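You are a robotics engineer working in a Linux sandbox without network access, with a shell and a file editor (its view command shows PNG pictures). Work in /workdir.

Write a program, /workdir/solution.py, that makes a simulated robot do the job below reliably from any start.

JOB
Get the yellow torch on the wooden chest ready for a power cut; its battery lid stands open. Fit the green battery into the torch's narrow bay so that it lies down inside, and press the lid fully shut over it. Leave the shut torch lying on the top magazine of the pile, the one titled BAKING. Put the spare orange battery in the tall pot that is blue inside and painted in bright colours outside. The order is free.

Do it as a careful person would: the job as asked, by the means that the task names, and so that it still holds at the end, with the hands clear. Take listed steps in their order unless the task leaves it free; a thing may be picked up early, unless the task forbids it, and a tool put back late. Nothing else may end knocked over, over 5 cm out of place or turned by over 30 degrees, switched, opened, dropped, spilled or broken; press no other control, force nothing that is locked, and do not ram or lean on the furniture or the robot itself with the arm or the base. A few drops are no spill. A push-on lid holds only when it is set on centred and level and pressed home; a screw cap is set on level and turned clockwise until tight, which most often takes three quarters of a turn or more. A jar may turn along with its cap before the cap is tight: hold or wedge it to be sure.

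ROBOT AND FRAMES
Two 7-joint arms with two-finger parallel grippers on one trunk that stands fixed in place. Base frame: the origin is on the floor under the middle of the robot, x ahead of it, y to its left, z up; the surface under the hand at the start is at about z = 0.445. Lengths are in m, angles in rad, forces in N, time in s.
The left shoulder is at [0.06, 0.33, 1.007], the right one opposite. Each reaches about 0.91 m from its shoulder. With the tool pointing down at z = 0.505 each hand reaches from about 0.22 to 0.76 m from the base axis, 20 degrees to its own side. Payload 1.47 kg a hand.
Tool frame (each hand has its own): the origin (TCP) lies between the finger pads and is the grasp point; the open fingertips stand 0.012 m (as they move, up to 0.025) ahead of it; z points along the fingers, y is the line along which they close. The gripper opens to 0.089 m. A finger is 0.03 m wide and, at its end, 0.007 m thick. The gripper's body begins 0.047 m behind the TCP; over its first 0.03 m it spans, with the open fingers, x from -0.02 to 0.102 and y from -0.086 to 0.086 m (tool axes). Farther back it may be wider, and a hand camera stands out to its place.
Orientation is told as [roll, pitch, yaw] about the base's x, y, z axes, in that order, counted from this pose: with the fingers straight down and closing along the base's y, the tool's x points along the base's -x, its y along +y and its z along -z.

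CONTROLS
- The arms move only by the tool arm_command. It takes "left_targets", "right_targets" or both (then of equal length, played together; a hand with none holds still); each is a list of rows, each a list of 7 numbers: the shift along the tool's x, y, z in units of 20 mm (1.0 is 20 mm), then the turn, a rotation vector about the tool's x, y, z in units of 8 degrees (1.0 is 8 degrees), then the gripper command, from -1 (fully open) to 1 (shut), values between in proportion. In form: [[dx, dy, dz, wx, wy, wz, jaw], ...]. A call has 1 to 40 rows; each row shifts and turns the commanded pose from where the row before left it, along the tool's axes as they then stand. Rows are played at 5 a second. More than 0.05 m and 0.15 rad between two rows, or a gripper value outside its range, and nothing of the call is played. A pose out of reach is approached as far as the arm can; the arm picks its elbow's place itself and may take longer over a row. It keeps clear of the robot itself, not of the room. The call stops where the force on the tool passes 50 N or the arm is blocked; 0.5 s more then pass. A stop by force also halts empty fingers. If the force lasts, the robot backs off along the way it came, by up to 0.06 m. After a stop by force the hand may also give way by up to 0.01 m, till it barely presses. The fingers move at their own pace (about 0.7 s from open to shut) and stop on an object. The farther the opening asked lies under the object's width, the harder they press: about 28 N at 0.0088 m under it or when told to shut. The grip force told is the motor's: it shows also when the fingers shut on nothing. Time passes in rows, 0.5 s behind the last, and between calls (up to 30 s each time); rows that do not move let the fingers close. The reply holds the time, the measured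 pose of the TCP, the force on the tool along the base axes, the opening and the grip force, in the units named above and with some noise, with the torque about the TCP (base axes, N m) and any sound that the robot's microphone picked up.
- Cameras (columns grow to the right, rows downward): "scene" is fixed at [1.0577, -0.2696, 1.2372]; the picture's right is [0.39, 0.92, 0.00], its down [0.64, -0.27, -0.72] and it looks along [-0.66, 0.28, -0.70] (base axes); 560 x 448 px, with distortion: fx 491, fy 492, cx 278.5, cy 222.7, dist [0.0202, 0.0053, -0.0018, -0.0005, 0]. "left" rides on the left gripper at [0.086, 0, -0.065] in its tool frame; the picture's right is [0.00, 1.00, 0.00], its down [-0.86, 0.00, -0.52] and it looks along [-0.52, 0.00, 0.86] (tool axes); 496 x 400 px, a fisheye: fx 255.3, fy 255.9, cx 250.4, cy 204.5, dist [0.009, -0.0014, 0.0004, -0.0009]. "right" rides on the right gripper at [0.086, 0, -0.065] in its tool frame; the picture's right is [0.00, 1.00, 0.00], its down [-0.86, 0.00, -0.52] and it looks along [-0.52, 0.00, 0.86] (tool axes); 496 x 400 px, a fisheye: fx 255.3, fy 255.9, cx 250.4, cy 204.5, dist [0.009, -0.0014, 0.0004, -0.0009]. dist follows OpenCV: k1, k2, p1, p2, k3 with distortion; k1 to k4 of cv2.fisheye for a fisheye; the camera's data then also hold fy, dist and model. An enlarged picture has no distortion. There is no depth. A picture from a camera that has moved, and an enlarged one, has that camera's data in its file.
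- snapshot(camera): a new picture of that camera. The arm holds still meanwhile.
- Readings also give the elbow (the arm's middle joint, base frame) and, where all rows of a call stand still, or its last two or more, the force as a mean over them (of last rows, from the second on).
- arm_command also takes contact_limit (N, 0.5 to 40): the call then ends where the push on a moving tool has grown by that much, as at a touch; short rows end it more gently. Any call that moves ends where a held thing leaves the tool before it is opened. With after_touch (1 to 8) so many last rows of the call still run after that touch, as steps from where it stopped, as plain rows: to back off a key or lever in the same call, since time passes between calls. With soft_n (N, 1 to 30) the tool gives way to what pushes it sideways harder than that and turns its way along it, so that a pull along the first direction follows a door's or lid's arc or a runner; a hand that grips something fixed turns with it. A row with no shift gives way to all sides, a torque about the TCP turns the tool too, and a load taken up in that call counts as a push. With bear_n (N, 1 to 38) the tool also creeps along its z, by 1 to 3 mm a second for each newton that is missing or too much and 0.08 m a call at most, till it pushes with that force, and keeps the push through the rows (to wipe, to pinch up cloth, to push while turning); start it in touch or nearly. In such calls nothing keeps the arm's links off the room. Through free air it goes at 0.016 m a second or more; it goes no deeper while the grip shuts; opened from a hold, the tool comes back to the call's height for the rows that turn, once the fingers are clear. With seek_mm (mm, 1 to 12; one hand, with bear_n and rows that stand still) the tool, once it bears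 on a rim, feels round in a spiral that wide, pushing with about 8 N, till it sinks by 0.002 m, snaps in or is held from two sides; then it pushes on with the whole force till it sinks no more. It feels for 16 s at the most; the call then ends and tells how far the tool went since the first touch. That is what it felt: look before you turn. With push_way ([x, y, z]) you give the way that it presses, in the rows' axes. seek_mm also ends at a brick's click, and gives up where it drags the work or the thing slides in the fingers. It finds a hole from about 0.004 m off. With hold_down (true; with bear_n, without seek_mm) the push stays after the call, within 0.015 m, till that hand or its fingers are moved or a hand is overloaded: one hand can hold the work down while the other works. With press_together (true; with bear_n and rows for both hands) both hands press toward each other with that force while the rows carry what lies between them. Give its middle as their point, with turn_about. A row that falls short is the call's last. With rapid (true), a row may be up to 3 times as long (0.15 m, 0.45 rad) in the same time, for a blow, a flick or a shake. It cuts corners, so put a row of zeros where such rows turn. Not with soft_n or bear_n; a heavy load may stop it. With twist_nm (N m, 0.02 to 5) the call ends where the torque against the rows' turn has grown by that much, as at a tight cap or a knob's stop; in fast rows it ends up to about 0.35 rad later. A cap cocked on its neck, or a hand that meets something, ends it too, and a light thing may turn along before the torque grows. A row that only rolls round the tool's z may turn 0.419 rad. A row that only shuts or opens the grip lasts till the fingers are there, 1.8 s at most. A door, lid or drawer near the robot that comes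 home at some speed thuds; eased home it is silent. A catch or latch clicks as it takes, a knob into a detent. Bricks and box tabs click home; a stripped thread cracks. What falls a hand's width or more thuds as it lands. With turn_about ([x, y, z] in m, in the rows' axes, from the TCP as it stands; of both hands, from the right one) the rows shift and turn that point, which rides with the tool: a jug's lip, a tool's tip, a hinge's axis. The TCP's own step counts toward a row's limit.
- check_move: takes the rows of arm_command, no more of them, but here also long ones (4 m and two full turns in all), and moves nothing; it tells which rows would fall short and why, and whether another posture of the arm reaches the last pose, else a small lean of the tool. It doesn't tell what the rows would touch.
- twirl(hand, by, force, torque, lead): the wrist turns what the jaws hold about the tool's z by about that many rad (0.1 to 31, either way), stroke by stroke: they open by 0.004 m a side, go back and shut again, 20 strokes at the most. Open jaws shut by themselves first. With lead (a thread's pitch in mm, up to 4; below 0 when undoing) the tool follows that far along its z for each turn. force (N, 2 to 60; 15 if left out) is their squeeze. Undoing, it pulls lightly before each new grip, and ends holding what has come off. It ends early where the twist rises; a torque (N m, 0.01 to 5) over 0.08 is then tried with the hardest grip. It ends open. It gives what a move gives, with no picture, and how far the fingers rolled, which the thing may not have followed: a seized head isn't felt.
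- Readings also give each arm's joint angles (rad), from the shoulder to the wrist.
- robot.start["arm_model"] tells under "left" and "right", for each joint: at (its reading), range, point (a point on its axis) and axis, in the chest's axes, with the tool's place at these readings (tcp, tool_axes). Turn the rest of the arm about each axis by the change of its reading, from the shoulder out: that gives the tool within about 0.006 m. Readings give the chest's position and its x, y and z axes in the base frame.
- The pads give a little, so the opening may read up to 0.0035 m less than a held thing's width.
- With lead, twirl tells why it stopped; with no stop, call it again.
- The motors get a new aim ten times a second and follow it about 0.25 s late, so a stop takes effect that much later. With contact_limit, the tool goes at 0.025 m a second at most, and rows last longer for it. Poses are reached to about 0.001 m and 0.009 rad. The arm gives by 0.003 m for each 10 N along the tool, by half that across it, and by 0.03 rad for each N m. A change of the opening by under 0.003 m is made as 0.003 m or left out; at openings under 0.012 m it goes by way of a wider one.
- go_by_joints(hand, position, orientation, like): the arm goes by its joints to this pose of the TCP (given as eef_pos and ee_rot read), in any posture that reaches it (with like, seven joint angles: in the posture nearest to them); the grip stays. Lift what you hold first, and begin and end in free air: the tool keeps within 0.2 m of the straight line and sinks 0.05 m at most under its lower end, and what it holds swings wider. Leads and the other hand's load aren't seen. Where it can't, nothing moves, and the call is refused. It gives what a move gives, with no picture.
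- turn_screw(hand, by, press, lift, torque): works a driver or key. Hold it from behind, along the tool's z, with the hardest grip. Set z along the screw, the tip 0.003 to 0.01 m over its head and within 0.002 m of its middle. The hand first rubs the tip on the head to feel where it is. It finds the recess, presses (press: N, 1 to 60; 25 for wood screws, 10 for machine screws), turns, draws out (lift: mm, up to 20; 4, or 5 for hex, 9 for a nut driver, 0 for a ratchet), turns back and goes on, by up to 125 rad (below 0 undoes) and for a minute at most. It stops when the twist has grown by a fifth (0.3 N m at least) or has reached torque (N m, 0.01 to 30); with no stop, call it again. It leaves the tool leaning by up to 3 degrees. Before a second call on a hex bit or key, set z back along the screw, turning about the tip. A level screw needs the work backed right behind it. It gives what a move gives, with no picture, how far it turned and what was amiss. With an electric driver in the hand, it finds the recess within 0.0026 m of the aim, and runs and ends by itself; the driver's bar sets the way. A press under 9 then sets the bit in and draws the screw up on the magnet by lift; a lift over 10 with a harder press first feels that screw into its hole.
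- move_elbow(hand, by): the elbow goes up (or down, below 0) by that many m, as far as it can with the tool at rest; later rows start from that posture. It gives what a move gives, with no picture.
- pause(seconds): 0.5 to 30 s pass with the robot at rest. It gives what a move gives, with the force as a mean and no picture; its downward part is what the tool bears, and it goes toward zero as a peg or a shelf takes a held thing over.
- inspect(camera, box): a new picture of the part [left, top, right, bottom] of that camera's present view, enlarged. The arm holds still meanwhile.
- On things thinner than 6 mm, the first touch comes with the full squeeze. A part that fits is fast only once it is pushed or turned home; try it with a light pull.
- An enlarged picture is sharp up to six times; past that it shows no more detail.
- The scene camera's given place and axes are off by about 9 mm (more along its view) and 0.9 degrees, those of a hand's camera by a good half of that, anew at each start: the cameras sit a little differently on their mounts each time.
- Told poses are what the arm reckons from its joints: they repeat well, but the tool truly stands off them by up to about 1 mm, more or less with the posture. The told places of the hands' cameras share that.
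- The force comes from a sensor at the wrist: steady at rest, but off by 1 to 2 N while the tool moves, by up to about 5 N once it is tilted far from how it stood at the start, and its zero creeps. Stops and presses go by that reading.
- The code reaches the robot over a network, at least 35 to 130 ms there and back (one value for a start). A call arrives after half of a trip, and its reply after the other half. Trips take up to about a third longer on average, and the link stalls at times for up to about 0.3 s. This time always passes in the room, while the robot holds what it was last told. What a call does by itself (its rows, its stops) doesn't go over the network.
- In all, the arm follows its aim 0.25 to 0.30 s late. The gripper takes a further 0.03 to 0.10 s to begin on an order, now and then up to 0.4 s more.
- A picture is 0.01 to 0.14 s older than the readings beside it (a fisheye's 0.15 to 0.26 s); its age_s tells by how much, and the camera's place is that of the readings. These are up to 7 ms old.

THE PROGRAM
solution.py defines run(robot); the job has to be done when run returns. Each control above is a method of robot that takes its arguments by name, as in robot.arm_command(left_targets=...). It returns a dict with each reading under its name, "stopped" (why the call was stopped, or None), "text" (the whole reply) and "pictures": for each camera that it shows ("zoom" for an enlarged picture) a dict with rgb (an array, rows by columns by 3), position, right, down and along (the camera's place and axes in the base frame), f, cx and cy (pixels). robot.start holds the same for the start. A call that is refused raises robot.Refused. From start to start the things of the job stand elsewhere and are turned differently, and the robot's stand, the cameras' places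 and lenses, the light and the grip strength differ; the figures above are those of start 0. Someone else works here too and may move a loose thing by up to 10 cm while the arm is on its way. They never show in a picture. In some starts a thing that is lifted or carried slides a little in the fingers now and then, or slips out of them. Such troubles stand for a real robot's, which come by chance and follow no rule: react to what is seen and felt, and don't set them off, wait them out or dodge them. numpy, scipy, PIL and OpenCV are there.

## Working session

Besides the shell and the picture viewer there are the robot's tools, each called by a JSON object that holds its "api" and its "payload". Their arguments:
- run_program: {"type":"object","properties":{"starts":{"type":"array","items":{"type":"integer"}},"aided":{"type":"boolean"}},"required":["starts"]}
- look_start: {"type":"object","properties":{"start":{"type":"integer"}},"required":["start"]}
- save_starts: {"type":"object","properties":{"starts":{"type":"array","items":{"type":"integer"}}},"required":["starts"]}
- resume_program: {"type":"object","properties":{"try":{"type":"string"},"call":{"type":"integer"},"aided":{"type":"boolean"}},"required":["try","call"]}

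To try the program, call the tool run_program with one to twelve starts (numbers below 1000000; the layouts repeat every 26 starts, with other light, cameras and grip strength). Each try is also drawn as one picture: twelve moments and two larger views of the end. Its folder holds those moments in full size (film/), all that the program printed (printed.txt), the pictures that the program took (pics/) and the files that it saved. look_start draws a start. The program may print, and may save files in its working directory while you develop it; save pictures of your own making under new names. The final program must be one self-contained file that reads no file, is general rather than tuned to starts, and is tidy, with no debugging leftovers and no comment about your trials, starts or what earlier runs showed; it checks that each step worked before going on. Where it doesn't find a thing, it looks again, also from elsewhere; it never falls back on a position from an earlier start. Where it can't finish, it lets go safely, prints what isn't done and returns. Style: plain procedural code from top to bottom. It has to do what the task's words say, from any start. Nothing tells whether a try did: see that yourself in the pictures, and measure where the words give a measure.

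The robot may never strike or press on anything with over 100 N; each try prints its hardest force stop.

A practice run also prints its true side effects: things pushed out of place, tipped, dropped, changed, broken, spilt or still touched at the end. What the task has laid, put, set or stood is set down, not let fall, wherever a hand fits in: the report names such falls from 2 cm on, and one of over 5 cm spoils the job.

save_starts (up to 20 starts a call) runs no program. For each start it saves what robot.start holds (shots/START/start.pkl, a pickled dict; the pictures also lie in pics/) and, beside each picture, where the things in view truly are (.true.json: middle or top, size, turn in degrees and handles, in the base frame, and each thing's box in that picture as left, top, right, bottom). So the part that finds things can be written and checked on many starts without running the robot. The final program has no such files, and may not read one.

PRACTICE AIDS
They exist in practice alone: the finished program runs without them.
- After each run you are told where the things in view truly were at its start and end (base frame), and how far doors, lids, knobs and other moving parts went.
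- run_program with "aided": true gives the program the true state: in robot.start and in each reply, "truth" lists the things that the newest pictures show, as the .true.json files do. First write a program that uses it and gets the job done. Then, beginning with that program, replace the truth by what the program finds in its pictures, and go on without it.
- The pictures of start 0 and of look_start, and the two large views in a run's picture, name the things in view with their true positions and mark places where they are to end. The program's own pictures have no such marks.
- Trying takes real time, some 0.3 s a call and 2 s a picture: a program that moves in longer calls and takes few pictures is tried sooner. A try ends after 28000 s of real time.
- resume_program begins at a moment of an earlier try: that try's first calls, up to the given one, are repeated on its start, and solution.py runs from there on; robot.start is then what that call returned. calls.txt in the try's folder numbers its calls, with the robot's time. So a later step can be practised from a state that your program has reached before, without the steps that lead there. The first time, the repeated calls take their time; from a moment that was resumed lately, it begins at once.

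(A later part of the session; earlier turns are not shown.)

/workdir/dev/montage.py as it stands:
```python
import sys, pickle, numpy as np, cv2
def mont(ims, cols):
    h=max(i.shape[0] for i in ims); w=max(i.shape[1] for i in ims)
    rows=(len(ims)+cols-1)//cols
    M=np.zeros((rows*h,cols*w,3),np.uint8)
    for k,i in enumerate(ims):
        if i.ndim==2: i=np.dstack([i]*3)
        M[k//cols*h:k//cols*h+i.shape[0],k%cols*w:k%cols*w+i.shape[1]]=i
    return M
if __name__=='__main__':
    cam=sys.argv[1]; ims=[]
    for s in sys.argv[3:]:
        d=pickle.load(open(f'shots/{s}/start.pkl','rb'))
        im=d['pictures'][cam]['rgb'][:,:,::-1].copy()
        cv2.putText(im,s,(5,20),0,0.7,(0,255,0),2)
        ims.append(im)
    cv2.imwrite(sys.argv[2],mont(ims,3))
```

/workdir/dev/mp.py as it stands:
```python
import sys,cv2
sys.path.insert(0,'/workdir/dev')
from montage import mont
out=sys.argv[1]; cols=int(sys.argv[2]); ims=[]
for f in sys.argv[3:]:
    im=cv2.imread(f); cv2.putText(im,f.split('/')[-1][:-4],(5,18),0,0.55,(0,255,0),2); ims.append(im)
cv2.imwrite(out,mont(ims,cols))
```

```bash
cd /workdir && cat dev/lib0.py dev/t_find.py dev/truth.py dev/g.py && python dev/truth.py 0 1 2 3 4 5 6 7 8 9 10 11 12 && ls runs runs/005_start0/pics
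```

```text
import numpy as np, cv2, pickle, time
from scipy.spatial.transform import Rotation as Rot
R0=np.diag([-1.,1,-1])
S={}
def pose(h):
    r=S['r']
    return np.array(r[h+'_eef_pos']), Rot.from_euler('xyz',r[h+'_ee_rot']).as_matrix()@R0
def tool(yaw,pitch=0,roll=0):
    return Rot.from_euler('xyz',[roll,pitch,yaw]).as_matrix()@R0
def jaw(w): return float(np.clip(1-2*w/0.089,-1,1))
def rows_to(p0,Ra,p1,Rb,j,step=0.04,turn=0.13):
    rv=Rot.from_matrix(Ra.T@Rb).as_rotvec()
    n=max(1,int(np.ceil(max(np.linalg.norm(p1-p0)/step,np.linalg.norm(rv)/turn))))
    rows=[];R=Ra
    for i in range(n):
        rows.append([*(R.T@(p1-p0)/n/0.02),*(rv/n/np.radians(8)),j])
        R=R@Rot.from_rotvec(rv/n).as_matrix()
    return [[float(x) for x in r] for r in rows]
def move(robot,h,p,R=None,w=None,step=0.04,turn=0.13,**kw):
    p0,Ra=S.get(h+'cmd') or pose(h)
    if R is None: R=Ra
    if w is not None: S[h]=w
    rows=rows_to(p0,Ra,np.array(p,float),R,jaw(S.get(h,0.089)),step,turn)
    for k in range(0,len(rows),40):
        S['r']=robot.arm_command(**{h+'_targets':rows[k:k+40]},**kw)
        if S['r']['stopped']: break
    q,Rq=pose(h)
    S[h+'cmd']=(np.array(p,float),R) if (not S['r']['stopped'] and np.linalg.norm(q-p)<0.006 and np.linalg.norm(Rot.from_matrix(Rq.T@R).as_rotvec())<0.04) else None
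    print('move',h,np.round(p,4),'err',np.round(q-p,4),round(np.linalg.norm(Rot.from_matrix(Rq.T@R).as_rotvec()),3),'stop',str(S['r']['stopped'])[:70],'F',S['r'][h+'_ft_force'],'op',S['r'][h+'_opening'],S['r'][h+'_finger_force'],'t',S['r']['clock'],'q',S['r'][h+'_joint angles'])
    return S['r']
def grip(robot,h,w):
    S[h]=w
    S['r']=robot.arm_command(**{h+'_targets':[[0,0,0,0,0,0,jaw(w)]]})
    print('grip',h,w,S['r'][h+'_opening'],S['r'][h+'_finger_force'],S['r'][h+'_ft_force'])
def project(c,P):
    P=np.atleast_2d(P)-c['position']
    x,y,z=P@c['right'],P@c['down'],P@c['along']
    d=c.get('dist'); fy=c.get('fy',c['f'])
    if c.get('model')=='fisheye':
        r=np.hypot(x,y); t=np.arctan2(r,z)
        s=t*(1+d[0]*t**2+d[1]*t**4+d[2]*t**6+d[3]*t**8)/np.maximum(r,1e-9)
        u,v=x*s,y*s
    else:
        u,v=x/z,y/z
        if d is not None and len(d)==5:
            r2=u*u+v*v;k=1+d[0]*r2+d[1]*r2**2+d[4]*r2**3
            u,v=u*k+2*d[2]*u*v+d[3]*(r2+2*u*u),v*k+d[2]*(r2+2*v*v)+2*d[3]*u*v
    return np.stack([c['f']*u+c['cx'],fy*v+c['cy']],-1)
def zoom(robot,cam,c,P,half):
    u,v=project(c,P)[0]
    H,W=c['rgb'].shape[:2]
    r=robot.inspect(camera=cam,box=[int(max(0,u-half*1.24)),int(max(0,v-half)),int(min(W,u+half*1.24)),int(min(H,v+half))])
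    return r
def thing(r,name):
    return [t for t in r['truth'] if t['name']==name]
def tip(w): return 0.012+np.sqrt(0.055**2-(w/2-0.009)**2)-0.04204
def show(robot,sc,P,names,half=60):
    r=zoom(robot,'scene',sc,P,half)
    for t in r['truth']:
        if any(n in t['name'] for n in names) and 'switch' not in t['name'] and 'bay' not in t['name']: print('   ',t['name'][:12],*[(v) for k,v in t.items() if k in('centre','yaw','tilt','now','foot_top_z')])
import sys,pickle,time
exec(''.join(open(f'dev/{f}.py').read() for f in ('p0_head','p1_cam','p2_find')))
def err(p,t,name):
    a=np.radians(t['yaw']+90); d=p[:2]-t['centre'][:2]
    da=np.degrees(nearest_turn(p[3]-a,0)); 
    if name=='pile': da=(da+90)%180-90
    if name=='pot': da=0
    return np.array([d@[np.cos(a),np.sin(a)]*1e3,d@[-np.sin(a),np.cos(a)]*1e3,da])
def tr(name,p,T):
    if name in('green','orange'): return min([T['bat0'],T['bat1']],key=lambda t:np.linalg.norm(p[:2]-t['centre'][:2]))
    return T[{'pile':'magazine','pot':'painted pot'}.get(name,name)]
f=lambda e:'(%5.1f %5.1f %5.1f)'%tuple(e)
if __name__=='__main__':
  for d in sys.argv[1:]:
    log=pickle.load(open(d+'/log.pkl','rb')); M=pickle.load(open(d+'/mount.pkl','rb')); T=log[-1]['truth']
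    V=lambda l: with_colours(remounted(l['pic'],M[l['hand']]))
    pile=None; print(d); B={}
    for h in ('left','right'):
        views=[V(l) for l in log if l['tag']=='survey' and l['hand']==h]; o=''; t=time.time()
        for name in REST:
            if name=='pile' and h=='right': continue
            p,s=search(name,views,pile); B[name]=p
            if name=='pile': pile=p
            o+=f' {name} {s:.2f}'+f(err(p,tr(name,p,T),name))
        print(' ',h[0],o,round(time.time()-t,1))
    for l in log:
        if l['tag'].endswith('high'):
            o=''
            for name in list(REST)[1:]:
                p,s=search(name,[V(l)],pile); e=err(p,tr(name,p,T),name)
                o+=f' {name} {s:.2f}'+(f(e) if np.abs(e).max()<25 else '(      WRONG      )')
            print('  ',l['tag'][:4],o)
    o=''
    for l in log:
        if l['tag'] in('bat0_zoom','bat1_zoom'):
            t=T[l['tag'][:4]]; g=min([B['green'],B['orange']],key=lambda p:np.linalg.norm(p[:2]-t['centre'][:2])); v=V(l)
            p,s=fit_edges(v,cell_edges(v,g),g,np.array([.005,.005,.0005,.15,0,0]),(.005,.003,.0015,.001)); o+=f' cell {s:.2f}'+f(err(p,t,'g'))
        if l['tag']=='torch_zoom':
            v=V(l); p,s=fit_edges(v,bay_edges(1),B['torch'],np.array([.005,.005,.003,.1,0,0]),(.005,.003,.0015,.001)); o+=f' bay {s:.2f}'+f(err(p,T['torch'],'g'))+' dz %.1f'%((p[2]-TABLE)*1e3)
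    print('   fine',o)
import json,sys,pickle
for s in sys.argv[1:]:
    th={}
    for c in ['scene','left','right']:
        for t in json.load(open(f'shots/{s}/pics/000_{c}.true.json'))['things']:
            th[(t['name'],tuple(t.get('centre',t.get('top'))))]=t
    d=pickle.load(open(f'shots/{s}/start.pkl','rb'))
    print('==',s,d['left_eef_pos'],d['right_eef_pos'],d['chest position'],d['pictures']['scene']['position'])
    mags=[t for t in th.values() if t['name']=='magazine']
    top=max(mags,key=lambda t:t['centre'][2])
    for k,t in sorted(th.items()):
        if t['name']=='magazine' and t is not top: continue
        if t['name'] in('chest lid',): print('  chest',t['centre'],t['axis']); continue
        print('  ',t['name'][:14],{a:b for a,b in t.items() if a not in('name','box','tilt','moves','shut_open')}, len(mags) if t is top else '')
import sys,pickle,numpy as np,cv2
sys.path.insert(0,'dev')
from lib0 import *
from montage import mont
out=pickle.load(open('runs/004_start0/log.pkl','rb'))
ims=[]
for k,(w,(p,R),c) in enumerate(out):
    im=c['rgb'][:,:,::-1].copy()
    ax=1 if k<4 else 0
    if k<5:
      for a in np.arange(-0.1,0.121,0.02):
        A=project(c,[p+R[:,ax]*a+R[:,2]*0.04,p+R[:,ax]*a-R[:,2]*0.2]).astype(int)
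        cv2.line(im,tuple(A[0]),tuple(A[1]),(0,255,0) if abs(a)<1e-6 else (255,255,0),1)
      for a in np.arange(-0.2,0.041,0.02):
        A=project(c,[p+R[:,ax]*-0.1+R[:,2]*a,p+R[:,ax]*0.12+R[:,2]*a]).astype(int)
        cv2.line(im,tuple(A[0]),tuple(A[1]),(0,255,0) if abs(a)<1e-6 else (255,255,0),1)
    ims.append(im)
cv2.imwrite('dev/m1.png',mont(ims,3))
== 0 [0.6016, 0.2207, 0.8397] [0.5419, -0.1894, 0.833] [-0.0, -0.0001, 1.007] [ 1.0577 -0.2696  1.2372]
   battery bay of {'top': [0.489, 0.041, 0.45], 'size': [0.039, 0.066], 'yaw': -114.0} 
   battery lid of {'centre': [0.534, 0.021, 0.532], 'handles': [[0.545, 0.016, 0.559]], 'axis': [0.41, 0.91, 0.0], 'pivot': [0.527, 0.024, 0.49], 'now': 100.0} 
  chest [0.54, 0.24, 0.428] [0.0, -1.0, 0.0]
   magazine {'centre': [0.519, 0.294, 0.479], 'size': [0.215, 0.29, 0.008], 'yaw': 91.0, 'foot_top_z': [0.475, 0.482]} 5
   painted pot {'centre': [0.458, -0.235, 0.52], 'size': [0.112, 0.112, 0.15], 'yaw': 95.0, 'foot_top_z': [0.445, 0.595]} 
   rechargeable b {'centre': [0.596, -0.106, 0.461], 'size': [0.033, 0.061, 0.031], 'yaw': 64.0, 'foot_top_z': [0.445, 0.476]} 
   rechargeable b {'centre': [0.69, -0.061, 0.461], 'size': [0.033, 0.061, 0.031], 'yaw': -134.0, 'foot_top_z': [0.445, 0.476]} 
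   torch {'centre': [0.471, 0.049, 0.473], 'size': [0.062, 0.124, 0.056], 'yaw': -114.0, 'foot_top_z': [0.445, 0.501]} 
   torch switch {'centre': [0.436, 0.065, 0.51], 'handles': [[0.437, 0.065, 0.514]], 'axis': [-0.41, -0.91, 0.0], 'pivot': [0.432, 0.067, 0.501], 'now': -0.0} 
== 1 [0.6078, 0.1855, 0.8251] [0.3433, -0.1875, 0.8387] [-0.0, -0.0001, 1.0069] [ 0.7919 -0.4583  1.2957]
   battery bay of {'top': [0.489, -0.032, 0.45], 'size': [0.039, 0.066], 'yaw': 95.0} 
   battery lid of {'centre': [0.44, -0.036, 0.532], 'handles': [[0.428, -0.037, 0.559]], 'axis': [0.09, -1.0, 0.0], 'pivot': [0.448, -0.035, 0.49], 'now': 100.0} 
  chest [0.49, 0.19, 0.428] [0.0, -1.0, 0.0]
   magazine {'centre': [0.435, 0.355, 0.479], 'size': [0.215, 0.29, 0.008], 'yaw': 91.0, 'foot_top_z': [0.475, 0.482]} 5
   painted pot {'centre': [0.382, -0.243, 0.52], 'size': [0.112, 0.112, 0.15], 'yaw': 37.0, 'foot_top_z': [0.445, 0.595]} 
   rechargeable b {'centre': [0.593, 0.103, 0.461], 'size': [0.033, 0.061, 0.031], 'yaw': 110.0, 'foot_top_z': [0.445, 0.476]} 
   rechargeable b {'centre': [0.639, -0.116, 0.461], 'size': [0.033, 0.061, 0.031], 'yaw': 120.0, 'foot_top_z': [0.445, 0.476]} 
   torch {'centre': [0.509, -0.03, 0.473], 'size': [0.062, 0.124, 0.056], 'yaw': 95.0, 'foot_top_z': [0.445, 0.501]} 
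   torch switch {'centre': [0.548, -0.026, 0.51], 'handles': [[0.546, -0.026, 0.514]], 'axis': [-0.09, 1.0, 0.0], 'pivot': [0.552, -0.026, 0.501], 'now': -0.0} 
== 2 [0.4617, 0.028, 0.816] [0.3248, -0.2193, 0.8433] [0.0002, -0.0001, 1.0071] [0.9824 0.1688 1.2868]
   battery bay of {'top': [0.292, -0.071, 0.45], 'size': [0.039, 0.066], 'yaw': 132.0} 
   battery lid of {'centre': [0.256, -0.104, 0.532], 'handles': [[0.247, -0.112, 0.559]], 'axis': [0.67, -0.74, 0.0], 'pivot': [0.262, -0.099, 0.49], 'now': 100.0} 
  chest [0.49, 0.19, 0.428] [0.0, -1.0, 0.0]
   magazine {'centre': [0.435, 0.198, 0.479], 'size': [0.215, 0.29, 0.008], 'yaw': 91.0, 'foot_top_z': [0.475, 0.482]} 5
   painted pot {'centre': [0.349, -0.289, 0.52], 'size': [0.112, 0.112, 0.15], 'yaw': -77.0, 'foot_top_z': [0.445, 0.595]} 
   rechargeable b {'centre': [0.523, -0.157, 0.461], 'size': [0.033, 0.061, 0.031], 'yaw': -97.0, 'foot_top_z': [0.445, 0.476]} 
   rechargeable b {'centre': [0.616, -0.262, 0.461], 'size': [0.033, 0.061, 0.031], 'yaw': 138.0, 'foot_top_z': [0.445, 0.476]} 
   torch {'centre': [0.307, -0.058, 0.473], 'size': [0.062, 0.124, 0.056], 'yaw': 132.0, 'foot_top_z': [0.445, 0.501]} 
   torch switch {'centre': [0.336, -0.032, 0.51], 'handles': [[0.334, -0.033, 0.514]], 'axis': [-0.67, 0.74, 0.0], 'pivot': [0.339, -0.029, 0.501], 'now': -0.0} 
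== 3 [0.5856, 0.277, 0.8455] [0.5233, -0.1445, 0.8625] [0.0, -0.0, 1.0071] [0.9643 0.2519 1.3594]
   battery bay of {'top': [0.48, 0.115, 0.45], 'size': [0.039, 0.066], 'yaw': 80.0} 
   battery lid of {'centre': [0.432, 0.123, 0.532], 'handles': [[0.42, 0.125, 0.559]], 'axis': [-0.17, -0.99, 0.0], 'pivot': [0.44, 0.121, 0.49], 'now': 100.0} 
  chest [0.59, 0.24, 0.428] [0.0, -1.0, 0.0]
   magazine {'centre': [0.535, 0.364, 0.479], 'size': [0.215, 0.29, 0.008], 'yaw': 91.0, 'foot_top_z': [0.475, 0.482]} 5
   painted pot {'centre': [0.457, -0.181, 0.52], 'size': [0.112, 0.112, 0.15], 'yaw': 4.0, 'foot_top_z': [0.445, 0.595]} 
   rechargeable b {'centre': [0.551, -0.036, 0.461], 'size': [0.033, 0.061, 0.031], 'yaw': 98.0, 'foot_top_z': [0.445, 0.476]} 
   rechargeable b {'centre': [0.584, -0.165, 0.461], 'size': [0.033, 0.061, 0.031], 'yaw': -167.0, 'foot_top_z': [0.445, 0.476]} 
   torch {'centre': [0.5, 0.111, 0.473], 'size': [0.062, 0.124, 0.056], 'yaw': 80.0, 'foot_top_z': [0.445, 0.501]} 
   torch switch {'centre': [0.538, 0.105, 0.51], 'handles': [[0.536, 0.105, 0.514]], 'axis': [0.17, 0.99, 0.0], 'pivot': [0.542, 0.104, 0.501], 'now': -0.0} 
== 4 [0.5955, 0.2829, 0.8304] [0.5625, -0.1992, 0.8087] [0.0, 0.0001, 1.0071] [1.0417 0.1332 1.2448]
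   battery bay of {'top': [0.488, 0.015, 0.45], 'size': [0.039, 0.066], 'yaw': 139.0} 
   battery lid of {'centre': [0.456, -0.022, 0.532], 'handles': [[0.448, -0.031, 0.559]], 'axis': [0.76, -0.65, 0.0], 'pivot': [0.461, -0.016, 0.49], 'now': 100.0} 
  chest [0.49, 0.24, 0.428] [0.0, -1.0, 0.0]
   magazine {'centre': [0.524, 0.294, 0.479], 'size': [0.215, 0.29, 0.008], 'yaw': 91.0, 'foot_top_z': [0.475, 0.482]} 5
   painted pot {'centre': [0.304, 0.046, 0.52], 'size': [0.112, 0.112, 0.15], 'yaw': -88.0, 'foot_top_z': [0.445, 0.595]} 
   rechargeable b {'centre': [0.551, -0.204, 0.461], 'size': [0.033, 0.061, 0.031], 'yaw': -31.0, 'foot_top_z': [0.445, 0.476]} 
   rechargeable b {'centre': [0.582, -0.124, 0.461], 'size': [0.033, 0.061, 0.031], 'yaw': -91.0, 'foot_top_z': [0.445, 0.476]} 
   torch {'centre': [0.501, 0.03, 0.473], 'size': [0.062, 0.124, 0.056], 'yaw': 139.0, 'foot_top_z': [0.445, 0.501]} 
   torch switch {'centre': [0.526, 0.06, 0.51], 'handles': [[0.525, 0.058, 0.514]], 'axis': [-0.76, 0.65, 0.0], 'pivot': [0.529, 0.063, 0.501], 'now': -0.0} 
== 5 [0.5487, 0.1018, 0.9091] [0.3003, -0.2513, 0.8753] [0.0001, -0.0, 1.0071] [0.1849 0.5838 1.378 ]
   battery bay of {'top': [0.534, -0.086, 0.45], 'size': [0.039, 0.066], 'yaw': -74.0} 
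   battery lid of {'centre': [0.581, -0.072, 0.532], 'handles': [[0.593, -0.069, 0.559]], 'axis': [-0.27, 0.96, 0.0], 'pivot': [0.573, -0.075, 0.49], 'now': 100.0} 
   magazine {'centre': [0.545, 0.194, 0.479], 'size': [0.215, 0.29, 0.008], 'yaw': 91.0, 'foot_top_z': [0.475, 0.482]} 2
   painted pot {'centre': [0.313, -0.183, 0.52], 'size': [0.112, 0.112, 0.15], 'yaw': 151.0, 'foot_top_z': [0.445, 0.595]} 
   rechargeable b {'centre': [0.516, -0.243, 0.461], 'size': [0.033, 0.061, 0.031], 'yaw': 115.0, 'foot_top_z': [0.445, 0.476]} 
   rechargeable b {'centre': [0.674, -0.307, 0.461], 'size': [0.033, 0.061, 0.031], 'yaw': -60.0, 'foot_top_z': [0.445, 0.476]} 
   torch {'centre': [0.514, -0.091, 0.473], 'size': [0.062, 0.124, 0.056], 'yaw': -74.0, 'foot_top_z': [0.445, 0.501]} 
   torch switch {'centre': [0.477, -0.101, 0.51], 'handles': [[0.479, -0.101, 0.514]], 'axis': [0.27, -0.96, 0.0], 'pivot': [0.473, -0.103, 0.501], 'now': -0.0} 
== 6 [0.5957, 0.2363, 0.8931] [0.3351, -0.6213, 0.8566] [-0.0001, -0.0001, 1.0071] [1.1245 0.2109 1.1599]
   battery bay of {'top': [0.386, 0.003, 0.45], 'size': [0.039, 0.066], 'yaw': -121.0} 
   battery lid of {'centre': [0.428, -0.022, 0.532], 'handles': [[0.438, -0.028, 0.559]], 'axis': [0.51, 0.86, 0.0], 'pivot': [0.421, -0.018, 0.49], 'now': 100.0} 
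   magazine {'centre': [0.477, 0.244, 0.479], 'size': [0.215, 0.29, 0.008], 'yaw': 91.0, 'foot_top_z': [0.475, 0.482]} 3
   painted pot {'centre': [0.335, -0.163, 0.52], 'size': [0.112, 0.112, 0.15], 'yaw': 121.0, 'foot_top_z': [0.445, 0.595]} 
   rechargeable b {'centre': [0.512, -0.103, 0.461], 'size': [0.033, 0.061, 0.031], 'yaw': 23.0, 'foot_top_z': [0.445, 0.476]} 
   rechargeable b {'centre': [0.541, -0.237, 0.461], 'size': [0.033, 0.061, 0.031], 'yaw': 82.0, 'foot_top_z': [0.445, 0.476]} 
   torch {'centre': [0.369, 0.013, 0.473], 'size': [0.062, 0.124, 0.056], 'yaw': -121.0, 'foot_top_z': [0.445, 0.501]} 
== 7 [0.5824, 0.2668, 0.8777] [0.5605, -0.2564, 0.8394] [-0.0, -0.0, 1.0071] [ 0.8491 -0.3053  1.3955]
   battery bay of {'top': [0.439, 0.034, 0.45], 'size': [0.039, 0.066], 'yaw': 15.0} 
   battery lid of {'centre': [0.426, 0.081, 0.532], 'handles': [[0.423, 0.093, 0.559]], 'axis': [-0.97, -0.26, 0.0], 'pivot': [0.428, 0.074, 0.49], 'now': 100.0} 
   magazine {'centre': [0.535, 0.305, 0.479], 'size': [0.215, 0.29, 0.008], 'yaw': 91.0, 'foot_top_z': [0.475, 0.482]} 5
   painted pot {'centre': [0.633, -0.236, 0.52], 'size': [0.112, 0.112, 0.15], 'yaw': -112.0, 'foot_top_z': [0.445, 0.595]} 
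   rechargeable b {'centre': [0.452, -0.292, 0.461], 'size': [0.033, 0.061, 0.031], 'yaw': 158.0, 'foot_top_z': [0.445, 0.476]} 
   rechargeable b {'centre': [0.607, -0.115, 0.461], 'size': [0.033, 0.061, 0.031], 'yaw': 67.0, 'foot_top_z': [0.445, 0.476]} 
   torch {'centre': [0.444, 0.015, 0.473], 'size': [0.062, 0.124, 0.056], 'yaw': 15.0, 'foot_top_z': [0.445, 0.501]} 
   torch switch {'centre': [0.454, -0.023, 0.51], 'handles': [[0.454, -0.021, 0.514]], 'axis': [0.97, 0.26, 0.0], 'pivot': [0.455, -0.027, 0.501], 'now': -0.0} 
== 8 [0.6136, 0.1842, 0.8416] [0.561, -0.2733, 0.8906] [-0.0001, -0.0002, 1.0071] [ 0.0639 -0.5921  1.137 ]
   battery bay of {'top': [0.708, -0.126, 0.45], 'size': [0.039, 0.066], 'yaw': -169.0} 
   battery lid of {'centre': [0.717, -0.173, 0.532], 'handles': [[0.72, -0.186, 0.559]], 'axis': [0.98, 0.19, 0.0], 'pivot': [0.716, -0.166, 0.49], 'now': 100.0} 
  chest [0.54, 0.14, 0.428] [0.0, -1.0, 0.0]
   magazine {'centre': [0.485, 0.265, 0.479], 'size': [0.215, 0.29, 0.008], 'yaw': 91.0, 'foot_top_z': [0.475, 0.482]} 5
   painted pot {'centre': [0.385, -0.021, 0.52], 'size': [0.112, 0.112, 0.15], 'yaw': 30.0, 'foot_top_z': [0.445, 0.595]} 
   rechargeable b {'centre': [0.52, -0.205, 0.461], 'size': [0.033, 0.061, 0.031], 'yaw': -17.0, 'foot_top_z': [0.445, 0.476]} 
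   rechargeable b {'centre': [0.642, -0.002, 0.461], 'size': [0.033, 0.061, 0.031], 'yaw': -108.0, 'foot_top_z': [0.445, 0.476]} 
   torch {'centre': [0.704, -0.106, 0.473], 'size': [0.062, 0.124, 0.056], 'yaw': -169.0, 'foot_top_z': [0.445, 0.501]} 
   torch switch {'centre': [0.696, -0.068, 0.51], 'handles': [[0.696, -0.07, 0.514]], 'axis': [-0.98, -0.19, 0.0], 'pivot': [0.695, -0.064, 0.501], 'now': -0.0} 
== 9 [0.6082, 0.2013, 0.8262] [0.3194, -0.2268, 0.8502] [-0.0, 0.0001, 1.007] [ 1.2563 -0.111   1.6018]
   battery bay of {'top': [0.566, -0.076, 0.45], 'size': [0.039, 0.066], 'yaw': 82.0} 
   battery lid of {'centre': [0.518, -0.069, 0.532], 'handles': [[0.505, -0.068, 0.559]], 'axis': [-0.13, -0.99, 0.0], 'pivot': [0.525, -0.07, 0.49], 'now': 100.0} 
  chest [0.54, 0.14, 0.428] [0.0, -1.0, 0.0]
   magazine {'centre': [0.447, 0.194, 0.479], 'size': [0.215, 0.29, 0.008], 'yaw': 91.0, 'foot_top_z': [0.475, 0.482]} 5
   painted pot {'centre': [0.35, -0.088, 0.52], 'size': [0.112, 0.112, 0.15], 'yaw': -83.0, 'foot_top_z': [0.445, 0.595]} 
   rechargeable b {'centre': [0.596, -0.301, 0.461], 'size': [0.033, 0.061, 0.031], 'yaw': -86.0, 'foot_top_z': [0.445, 0.476]} 
   rechargeable b {'centre': [0.714, -0.212, 0.461], 'size': [0.033, 0.061, 0.031], 'yaw': -144.0, 'foot_top_z': [0.445, 0.476]} 
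   torch {'centre': [0.586, -0.078, 0.473], 'size': [0.062, 0.124, 0.056], 'yaw': 82.0, 'foot_top_z': [0.445, 0.501]} 
   torch switch {'centre': [0.624, -0.084, 0.51], 'handles': [[0.623, -0.083, 0.514]], 'axis': [0.13, 0.99, 0.0], 'pivot': [0.629, -0.084, 0.501], 'now': -0.0} 
== 10 [0.5275, 0.0809, 0.8822] [0.3066, -0.6455, 0.8172] [-0.0002, -0.0, 1.007] [ 0.5747 -0.8324  1.369 ]
   battery bay of {'top': [0.589, -0.084, 0.45], 'size': [0.039, 0.066], 'yaw': -74.0} 
   battery lid of {'centre': [0.636, -0.07, 0.532], 'handles': [[0.647, -0.067, 0.559]], 'axis': [-0.28, 0.96, 0.0], 'pivot': [0.628, -0.072, 0.49], 'now': 100.0} 
   magazine {'centre': [0.535, 0.166, 0.479], 'size': [0.215, 0.29, 0.008], 'yaw': 91.0, 'foot_top_z': [0.475, 0.482]} 5
   painted pot {'centre': [0.414, -0.181, 0.52], 'size': [0.112, 0.112, 0.15], 'yaw': 92.0, 'foot_top_z': [0.445, 0.595]} 
   rechargeable b {'centre': [0.535, -0.227, 0.461], 'size': [0.033, 0.061, 0.031], 'yaw': -129.0, 'foot_top_z': [0.445, 0.476]} 
   rechargeable b {'centre': [0.719, -0.144, 0.461], 'size': [0.033, 0.061, 0.031], 'yaw': -125.0, 'foot_top_z': [0.445, 0.476]} 
   torch {'centre': [0.569, -0.089, 0.473], 'size': [0.062, 0.124, 0.056], 'yaw': -74.0, 'foot_top_z': [0.445, 0.501]} 
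   torch switch {'centre': [0.532, -0.1, 0.51], 'handles': [[0.534, -0.1, 0.514]], 'axis': [0.28, -0.96, 0.0], 'pivot': [0.528, -0.101, 0.501], 'now': -0.0} 
== 11 [0.5324, 0.048, 0.9127] [0.3235, -0.2208, 0.8185] [0.0001, 0.0001, 1.0071] [ 0.6876 -0.5286  1.3632]
   battery bay of {'top': [0.464, -0.161, 0.45], 'size': [0.039, 0.066], 'yaw': -18.0} 
   battery lid of {'centre': [0.478, -0.115, 0.532], 'handles': [[0.482, -0.103, 0.559]], 'axis': [-0.95, 0.31, 0.0], 'pivot': [0.476, -0.122, 0.49], 'now': 100.0} 
   magazine {'centre': [0.369, 0.194, 0.479], 'size': [0.215, 0.29, 0.008], 'yaw': 91.0, 'foot_top_z': [0.475, 0.482]} 1
   painted pot {'centre': [0.293, -0.127, 0.52], 'size': [0.112, 0.112, 0.15], 'yaw': 114.0, 'foot_top_z': [0.445, 0.595]} 
   rechargeable b {'centre': [0.639, -0.279, 0.461], 'size': [0.033, 0.061, 0.031], 'yaw': 101.0, 'foot_top_z': [0.445, 0.476]} 
   rechargeable b {'centre': [0.653, -0.135, 0.461], 'size': [0.033, 0.061, 0.031], 'yaw': 149.0, 'foot_top_z': [0.445, 0.476]} 
   torch {'centre': [0.457, -0.18, 0.473], 'size': [0.062, 0.124, 0.056], 'yaw': -18.0, 'foot_top_z': [0.445, 0.501]} 
   torch switch {'centre': [0.446, -0.217, 0.51], 'handles': [[0.446, -0.216, 0.514]], 'axis': [0.95, -0.31, 0.0], 'pivot': [0.444, -0.221, 0.501], 'now': -0.0} 
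== 12 [0.5135, 0.329, 0.9123] [0.4786, -0.1094, 0.8643] [-0.0, 0.0001, 1.007] [0.8171 0.6453 1.2423]
   battery bay of {'top': [0.531, 0.075, 0.45], 'size': [0.039, 0.066], 'yaw': 9.0} 
   battery lid of {'centre': [0.523, 0.123, 0.532], 'handles': [[0.521, 0.136, 0.559]], 'axis': [-0.99, -0.16, 0.0], 'pivot': [0.524, 0.116, 0.49], 'now': 100.0} 
   magazine {'centre': [0.485, 0.358, 0.479], 'size': [0.215, 0.29, 0.008], 'yaw': 91.0, 'foot_top_z': [0.475, 0.482]} 2
   painted pot {'centre': [0.38, -0.023, 0.52], 'size': [0.112, 0.112, 0.15], 'yaw': -139.0, 'foot_top_z': [0.445, 0.595]} 
   rechargeable b {'centre': [0.47, -0.209, 0.461], 'size': [0.033, 0.061, 0.031], 'yaw': -130.0, 'foot_top_z': [0.445, 0.476]} 
   rechargeable b {'centre': [0.642, -0.12, 0.461], 'size': [0.033, 0.061, 0.031], 'yaw': 137.0, 'foot_top_z': [0.445, 0.476]} 
   torch {'centre': [0.534, 0.055, 0.473], 'size': [0.062, 0.124, 0.056], 'yaw': 9.0, 'foot_top_z': [0.445, 0.501]} 
   torch switch {'centre': [0.54, 0.017, 0.51], 'handles': [[0.54, 0.019, 0.514]], 'axis': [0.99, 0.16, 0.0], 'pivot': [0.541, 0.013, 0.501], 'now': -0.0} 
runs:
002_start0
003_start0
004_start0
005_start0
006_start0
007_start0
008_start0
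008_start2
008_start6
008_start8
009_start11
009_start3
009_start8

runs/005_start0/pics:
000_left.json
000_left.png
000_right.json
000_right.png
000_scene.json
000_scene.png
004_right.json
004_right.png
008_right.json
008_right.png
009_zoom.json
009_zoom.png
014_right.json
014_right.png
015_zoom.json
015_zoom.png
016_zoom.json
016_zoom.png
019_zoom.json
019_zoom.png
020_right.json
020_right.png
021_zoom.json
021_zoom.png
024_right.json
024_right.png
025_zoom.json
025_zoom.png
026_zoom.json
026_zoom.png
031_zoom.json
031_zoom.png
033_zoom.json
033_zoom.png
036_zoom.json
036_zoom.png
038_zoom.json
038_zoom.png
040_zoom.json
040_zoom.png
042_zoom.json
042_zoom.png
045_zoom.json
045_zoom.png
047_zoom.json
047_zoom.png
049_zoom.json
049_zoom.png
051_zoom.json
051_zoom.png
053_zoom.json
053_zoom.png
056_zoom.json
056_zoom.png
058_right.json
058_right.png
059_zoom.json
059_zoom.png
060_zoom.json
060_zoom.png
070_right.json
070_right.png
073_zoom.json
073_zoom.png
077_right.json
077_right.png
078_zoom.json
078_zoom.png
```

View /workdir/start0/pics/000_scene.png

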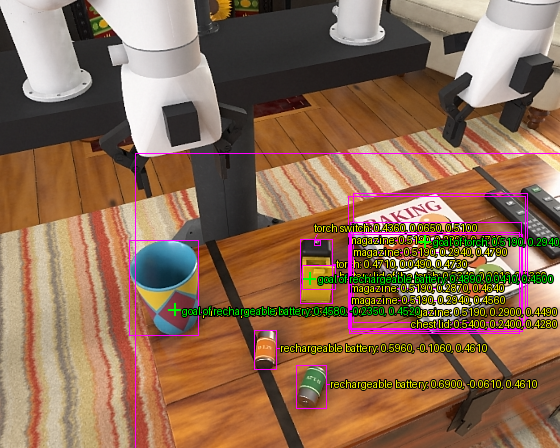

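```bash
cd /workdir && P=runs/005_start0/pics && python dev/mp.py dev/m1.png 3 $P/008_right.png $P/014_right.png $P/015_zoom.png $P/020_right.png $P/021_zoom.png $P/024_right.png && cat runs/005_start0/calls.txt | head -60 && cat runs/005_start0/printed.txt | cut -c1-220 | head -70; ls runs/007_start0/pics
```

```text
1 2.4 s arm_command
2 5.6 s arm_command
3 5.6 s snapshot
4 7.8 s arm_command
5 9.0 s arm_command
6 10.4 s arm_command
7 10.4 s snapshot
8 10.5 s inspect
9 12.0 s arm_command
10 13.4 s arm_command
11 15.0 s arm_command
12 15.1 s snapshot
13 15.1 s inspect
14 15.2 s inspect
15 17.5 s arm_command
16 17.5 s inspect
17 17.6 s snapshot
18 17.7 s inspect
19 18.7 s arm_command
20 21.0 s arm_command
21 21.1 s snapshot
22 21.1 s inspect
23 21.2 s inspect
24 23.2 s arm_command
25 24.4 s arm_command
26 25.8 s arm_command
27 26.0 s inspect
28 27.0 s arm_command
29 27.1 s inspect
30 28.3 s arm_command
31 28.3 s inspect
32 29.6 s arm_command
33 29.6 s inspect
34 31.0 s arm_command
35 31.1 s inspect
36 32.4 s arm_command
37 32.4 s inspect
38 33.6 s arm_command
39 33.7 s inspect
40 35.1 s arm_command
41 35.1 s inspect
42 36.1 s arm_command
43 36.2 s inspect
44 37.0 s arm_command
45 37.1 s inspect
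46 37.9 s arm_command
47 37.9 s inspect
48 38.7 s arm_command
49 38.8 s inspect
50 40.5 s arm_command
51 40.6 s snapshot
52 40.7 s inspect
53 40.7 s inspect
54 42.5 s arm_command
55 45.7 s arm_command
56 49.0 s arm_command
57 51.4 s arm_command
58 52.5 s arm_command
59 54.1 s arm_command
60 56.1 s arm_command
move left [0.4  0.42 0.84] err [-0.0006  0.0004 -0.0004] 0.002 stop None F [-0.8, 0.0, 0.0] op 0.089 0.0 t 2.4 q [-1.108, -0.265, 0.871, 2.632, 0.316, 0.709, -2.84]
[ 0.16805307  0.17402405 -0.97029573]
move right [ 0.6771 -0.0743  0.535 ] err [0.0013 0.0003 0.0001] 0.003 stop None F [0.4, 0.0, -0.5] op 0.0547 0.1 t 5.6 q [-0.007, 1.489, 0.515, 1.164, -0.841, 0.456, -1.621]
move right [ 0.6872 -0.0639  0.4768] err [ 0.0003 -0.0008  0.0002] 0.003 stop None F [-0.1, -0.2, 0.2] op 0.0547 0.0 t 7.8 q [0.096, 1.747, 0.55, 0.803, -0.778, 0.517, -1.754]
grip right 0.0 0.0317 28.3 [0.2, -0.2, 0.0]
move right [ 0.6872 -0.0639  0.5268] err [-0.0001 -0.0004  0.0006] 0.002 stop None F [0.1, -0.1, -1.3] op 0.0317 28.1 t 10.4 q [0.035, 1.55, 0.525, 1.052, -0.806, 0.492, -1.665]
    {'name': 'rechargeable battery', 'centre': [0.69, -0.06, 0.511], 'yaw': -134.0, 'tilt': 1, 'foot_top_z': [0.495, 0.527]}
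    {'name': 'rechargeable battery', 'centre': [0.596, -0.106, 0.461], 'yaw': 64.0, 'tilt': 0, 'foot_top_z': [0.445, 0.476]}
move right [ 0.6  -0.05  0.63] err [ 0.0001 -0.0002  0.0002] 0.002 stop None F [0.2, 0.1, -0.6] op 0.0317 27.4 t 12.0 q [-0.044, 1.073, 0.497, 1.7, -0.946, 0.356, -1.323]
move right [0.489 0.041 0.628] err [ 0.0014 -0.0011  0.0002] 0.004 stop None F [0.0, -0.5, -0.7] op 0.0317 28.1 t 13.4 q [0.171, 1.068, 0.595, 1.682, -0.895, 0.684, -1.466]
move right [0.489 0.041 0.543] err [0.0006 0.0007 0.0008] 0.004 stop None F [-0.1, 0.2, -1.1] op 0.0317 28.0 t 15.0 q [0.255, 1.276, 0.497, 1.527, -0.953, 0.593, -1.449]
    {'name': 'rechargeable battery', 'centre': [0.49, 0.042, 0.526], 'yaw': -114.0, 'tilt': 15, 'foot_top_z': [0.507, 0.546]}
    {'name': 'battery bay of the torch', 'yaw': -114.0}
    {'name': 'battery lid of the torch', 'centre': [0.534, 0.021, 0.532], 'handles': [[0.545, 0.016, 0.559]], 'now': 100.0}
    {'name': 'torch', 'centre': [0.471, 0.049, 0.473], 'yaw': -114.0, 'tilt': 0, 'foot_top_z': [0.445, 0.501]}
    {'name': 'rechargeable battery', 'centre': [0.596, -0.106, 0.461], 'yaw': 64.0, 'tilt': 0, 'foot_top_z': [0.445, 0.476]}
    {'name': 'torch switch', 'centre': [0.436, 0.065, 0.51], 'handles': [[0.437, 0.065, 0.514]], 'now': -0.0}
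move right [0.489 0.041 0.503] err [0.0002 0.0002 0.0163] 0.004 stop stopped in row 9 (right hand): the force on the tool changed by as much as was asked; the commanded pose now lies on the row's line, as far along as th
    {'name': 'rechargeable battery', 'centre': [0.49, 0.042, 0.503], 'yaw': -114.0, 'tilt': 15, 'foot_top_z': [0.483, 0.522]}
    {'name': 'battery bay of the torch', 'yaw': -114.0}
    {'name': 'battery lid of the torch', 'centre': [0.533, 0.02, 0.533], 'handles': [[0.544, 0.015, 0.559]], 'now': 100.0}
    {'name': 'torch', 'centre': [0.47, 0.049, 0.474], 'yaw': -114.0, 'tilt': 0, 'foot_top_z': [0.446, 0.502]}
    {'name': 'rechargeable battery', 'centre': [0.596, -0.106, 0.461], 'yaw': 64.0, 'tilt': 0, 'foot_top_z': [0.445, 0.476]}
    {'name': 'torch switch', 'centre': [0.435, 0.065, 0.511], 'handles': [[0.437, 0.064, 0.515]], 'now': -0.0}
grip right 0.039 0.0387 0.0 [0.1, 0.0, 0.1]
move right [0.489 0.041 0.618] err [0.0001 0.0015 0.0006] 0.005 stop None F [0.1, -0.2, 0.4] op 0.0387 0.1 t 21.0 q [0.176, 1.101, 0.595, 1.658, -0.906, 0.688, -1.466]
    {'name': 'rechargeable battery', 'centre': [0.49, 0.043, 0.502], 'yaw': -114.0, 'tilt': 15, 'foot_top_z': [0.482, 0.521]}
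    {'name': 'battery bay of the torch', 'yaw': -114.0}
    {'name': 'battery lid of the torch', 'centre': [0.534, 0.02, 0.532], 'handles': [[0.545, 0.015, 0.559]], 'now': 100.0}
    {'name': 'torch', 'centre': [0.471, 0.049, 0.473], 'yaw': -114.0, 'tilt': 0, 'foot_top_z': [0.445, 0.501]}
    {'name': 'rechargeable battery', 'centre': [0.596, -0.106, 0.461], 'yaw': 64.0, 'tilt': 0, 'foot_top_z': [0.445, 0.476]}
    {'name': 'torch switch', 'centre': [0.436, 0.065, 0.51], 'handles': [[0.437, 0.064, 0.514]], 'now': -0.0}
move right [0.5727 0.0037 0.6242] err [-0.0005  0.001  -0.001 ] 0.006 stop None F [-0.1, -0.4, 0.2] op 0.0 22.6 t 23.2 q [0.108, 1.185, 0.604, 1.447, -0.838, 0.785, -1.689]
move right [0.5727 0.0037 0.5722] err [ 0.0003  0.0011 -0.0005] 0.006 stop None F [0.1, 0.3, 0.3] op 0.0 22.2 t 24.4 q [0.154, 1.309, 0.555, 1.347, -0.859, 0.738, -1.696]
move right [0.5538 0.0121 0.5726] err [-0.      0.0003 -0.0003] 0.005 stop None F [0.1, -0.3, 0.2] op 0.0 22.9 t 25.8 q [0.164, 1.278, 0.546, 1.415, -0.874, 0.707, -1.642]
    {'name': 'battery bay of the torch', 'yaw': -114.0}
    {'name': 'battery lid of the torch', 'centre': [0.529, 0.023, 0.532], 'handles': [[0.537, 0.019, 0.561]], 'now': 92.6}
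    {'name': 'torch', 'centre': [0.471, 0.049, 0.473], 'yaw': -114.0, 'tilt': 0, 'foot_top_z': [0.445, 0.501]}
    {'name': 'torch switch', 'centre': [0.436, 0.065, 0.51], 'handles': [[0.437, 0.064, 0.514]], 'now': -0.0}
move right [0.5444 0.0163 0.5742] err [-0.0004  0.0005 -0.0001] 0.005 stop None F [0.5, -0.6, 0.2] op 0.0 23.1 t 27.0 q [0.171, 1.258, 0.545, 1.449, -0.88, 0.695, -1.614]
    {'name': 'battery bay of the torch', 'yaw': -114.0}
    {'name': 'battery lid of the torch', 'centre': [0.523, 0.025, 0.532], 'handles': [[0.526, 0.024, 0.561]], 'now': 83.5}
    {'name': 'torch', 'centre': [0.471, 0.049, 0.473], 'yaw': -114.0, 'tilt': 0, 'foot_top_z': [0.445, 0.501]}
    {'name': 'torch switch', 'centre': [0.436, 0.065, 0.51], 'handles': [[0.437, 0.064, 0.514]], 'now': -0.0}
move right [0.53   0.0226 0.5732] err [-0.0004  0.0006 -0.0003] 0.005 stop None F [0.4, -0.1, -0.1] op 0.0 22.2 t 28.3 q [0.169, 1.253, 0.56, 1.485, -0.92, 0.688, -1.562]
    {'name': 'battery bay of the torch', 'yaw': -114.0}
    {'name': 'battery lid of the torch', 'centre': [0.513, 0.03, 0.53], 'handles': [[0.511, 0.03, 0.56]], 'now': 72.0}
    {'name': 'torch', 'centre': [0.469, 0.05, 0.473], 'yaw': -114.0, 'tilt': 0, 'foot_top_z': [0.445, 0.501]}
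    {'name': 'torch switch', 'centre': [0.434, 0.066, 0.51], 'handles': [[0.435, 0.065, 0.514]], 'now': -0.0}
move right [0.5165 0.0287 0.5682] err [-0.0008  0.0007 -0.0003] 0.005 stop None F [0.9, -0.3, 0.3] op 0.0 22.4 t 29.6 q [0.188, 1.25, 0.55, 1.511, -0.932, 0.665, -1.524]
    {'name': 'battery bay of the torch', 'yaw': -114.0}
    {'name': 'battery lid of the torch', 'centre': [0.499, 0.036, 0.531], 'handles': [[0.498, 0.037, 0.56]], 'now': 72.3}
    {'name': 'torch', 'centre': [0.455, 0.056, 0.473], 'yaw': -114.0, 'tilt': 0, 'foot_top_z': [0.445, 0.501]}
    {'name': 'torch switch', 'centre': [0.419, 0.072, 0.51], 'handles': [[0.421, 0.071, 0.514]], 'now': -0.0}
move right [0.5045 0.034  0.5595] err [-0.0009  0.0005 -0.0002] 0.005 stop None F [0.6, -0.4, 0.2] op 0.0 22.7 t 31.0 q [0.209, 1.258, 0.538, 1.524, -0.946, 0.644, -1.492]
    {'name': 'battery bay of the torch', 'yaw': -114.0}
    {'name': 'battery lid of the torch', 'centre': [0.487, 0.042, 0.531], 'handles': [[0.486, 0.042, 0.56]], 'now': 72.8}
    {'name': 'torch', 'centre': [0.442, 0.062, 0.473], 'yaw': -114.0, 'tilt': 0, 'foot_top_z': [0.445, 0.501]}
    {'name': 'torch switch', 'centre': [0.407, 0.077, 0.51], 'handles': [[0.408, 0.077, 0.514]], 'now': -0.0}
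move right [0.4951 0.0382 0.5477] err [-0.0004  0.0005  0.0001] 0.005 stop None F [0.9, -0.1, 0.6] op 0.0 22.3 t 32.4 q [0.23, 1.278, 0.522, 1.52, -0.958, 0.621, -1.464]
    {'name': 'battery bay of the torch', 'yaw': -114.0}
    {'name': 'battery lid of the torch', 'centre': [0.477, 0.046, 0.531], 'handles': [[0.476, 0.047, 0.56]], 'now': 72.5}
    {'name': 'torch', 'centre': [0.433, 0.066, 0.473], 'yaw': -114.0, 'tilt': 0, 'foot_top_z': [0.445, 0.501]}
    {'name': 'torch switch', 'centre': [0.398, 0.082, 0.51], 'handles': [[0.399, 0.081, 0.514]], 'now': -0.0}
move right [0.4887 0.0411 0.5336] err [-0.0009  0.0006 -0.0003] 0.005 stop None F [0.9, -0.2, 0.3] op 0.0 22.5 t 33.6 q [0.253, 1.309, 0.506, 1.501, -0.969, 0.604, -1.449]
    {'name': 'battery bay of the torch', 'yaw': -114.0}
    {'name': 'battery lid of the torch', 'centre': [0.466, 0.051, 0.531], 'handles': [[0.465, 0.051, 0.56]], 'now': 72.6}
    {'name': 'torch', 'centre': [0.422, 0.071, 0.473], 'yaw': -114.0, 'tilt': 0, 'foot_top_z': [0.445, 0.501]}
    {'name': 'torch switch', 'centre': [0.386, 0.086, 0.51], 'handles': [[0.388, 0.086, 0.514]], 'now': -0.0}
move right [0.4859 0.0423 0.5222] err [-0.0002  0.0008  0.0004] 0.005 stop None F [0.8, 0.0, 0.9] op 0.0 22.4 t 35.1 q [0.267, 1.337, 0.496, 1.48, -0.974, 0.593, -1.443]
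044_scene.json
044_scene.png
048_zoom.json
048_zoom.png
050_right.json
050_right.png
051_zoom.json
051_zoom.png
056_zoom.json
056_zoom.png
058_zoom.json
058_zoom.png
060_zoom.json
060_zoom.png
062_zoom.json
062_zoom.png
065_zoom.json
065_zoom.png
067_zoom.json
067_zoom.png
069_zoom.json
069_zoom.png
071_zoom.json
071_zoom.png
074_zoom.json
074_zoom.png
076_zoom.json
076_zoom.png
078_zoom.json
078_zoom.png
080_zoom.json
080_zoom.png
082_zoom.json
082_zoom.png
085_zoom.json
085_zoom.png
087_right.json
087_right.png
088_zoom.json
088_zoom.png
089_zoom.json
089_zoom.png
099_right.json
099_right.png
102_zoom.json
102_zoom.png
106_right.json
106_right.png
107_zoom.json
107_zoom.png
```

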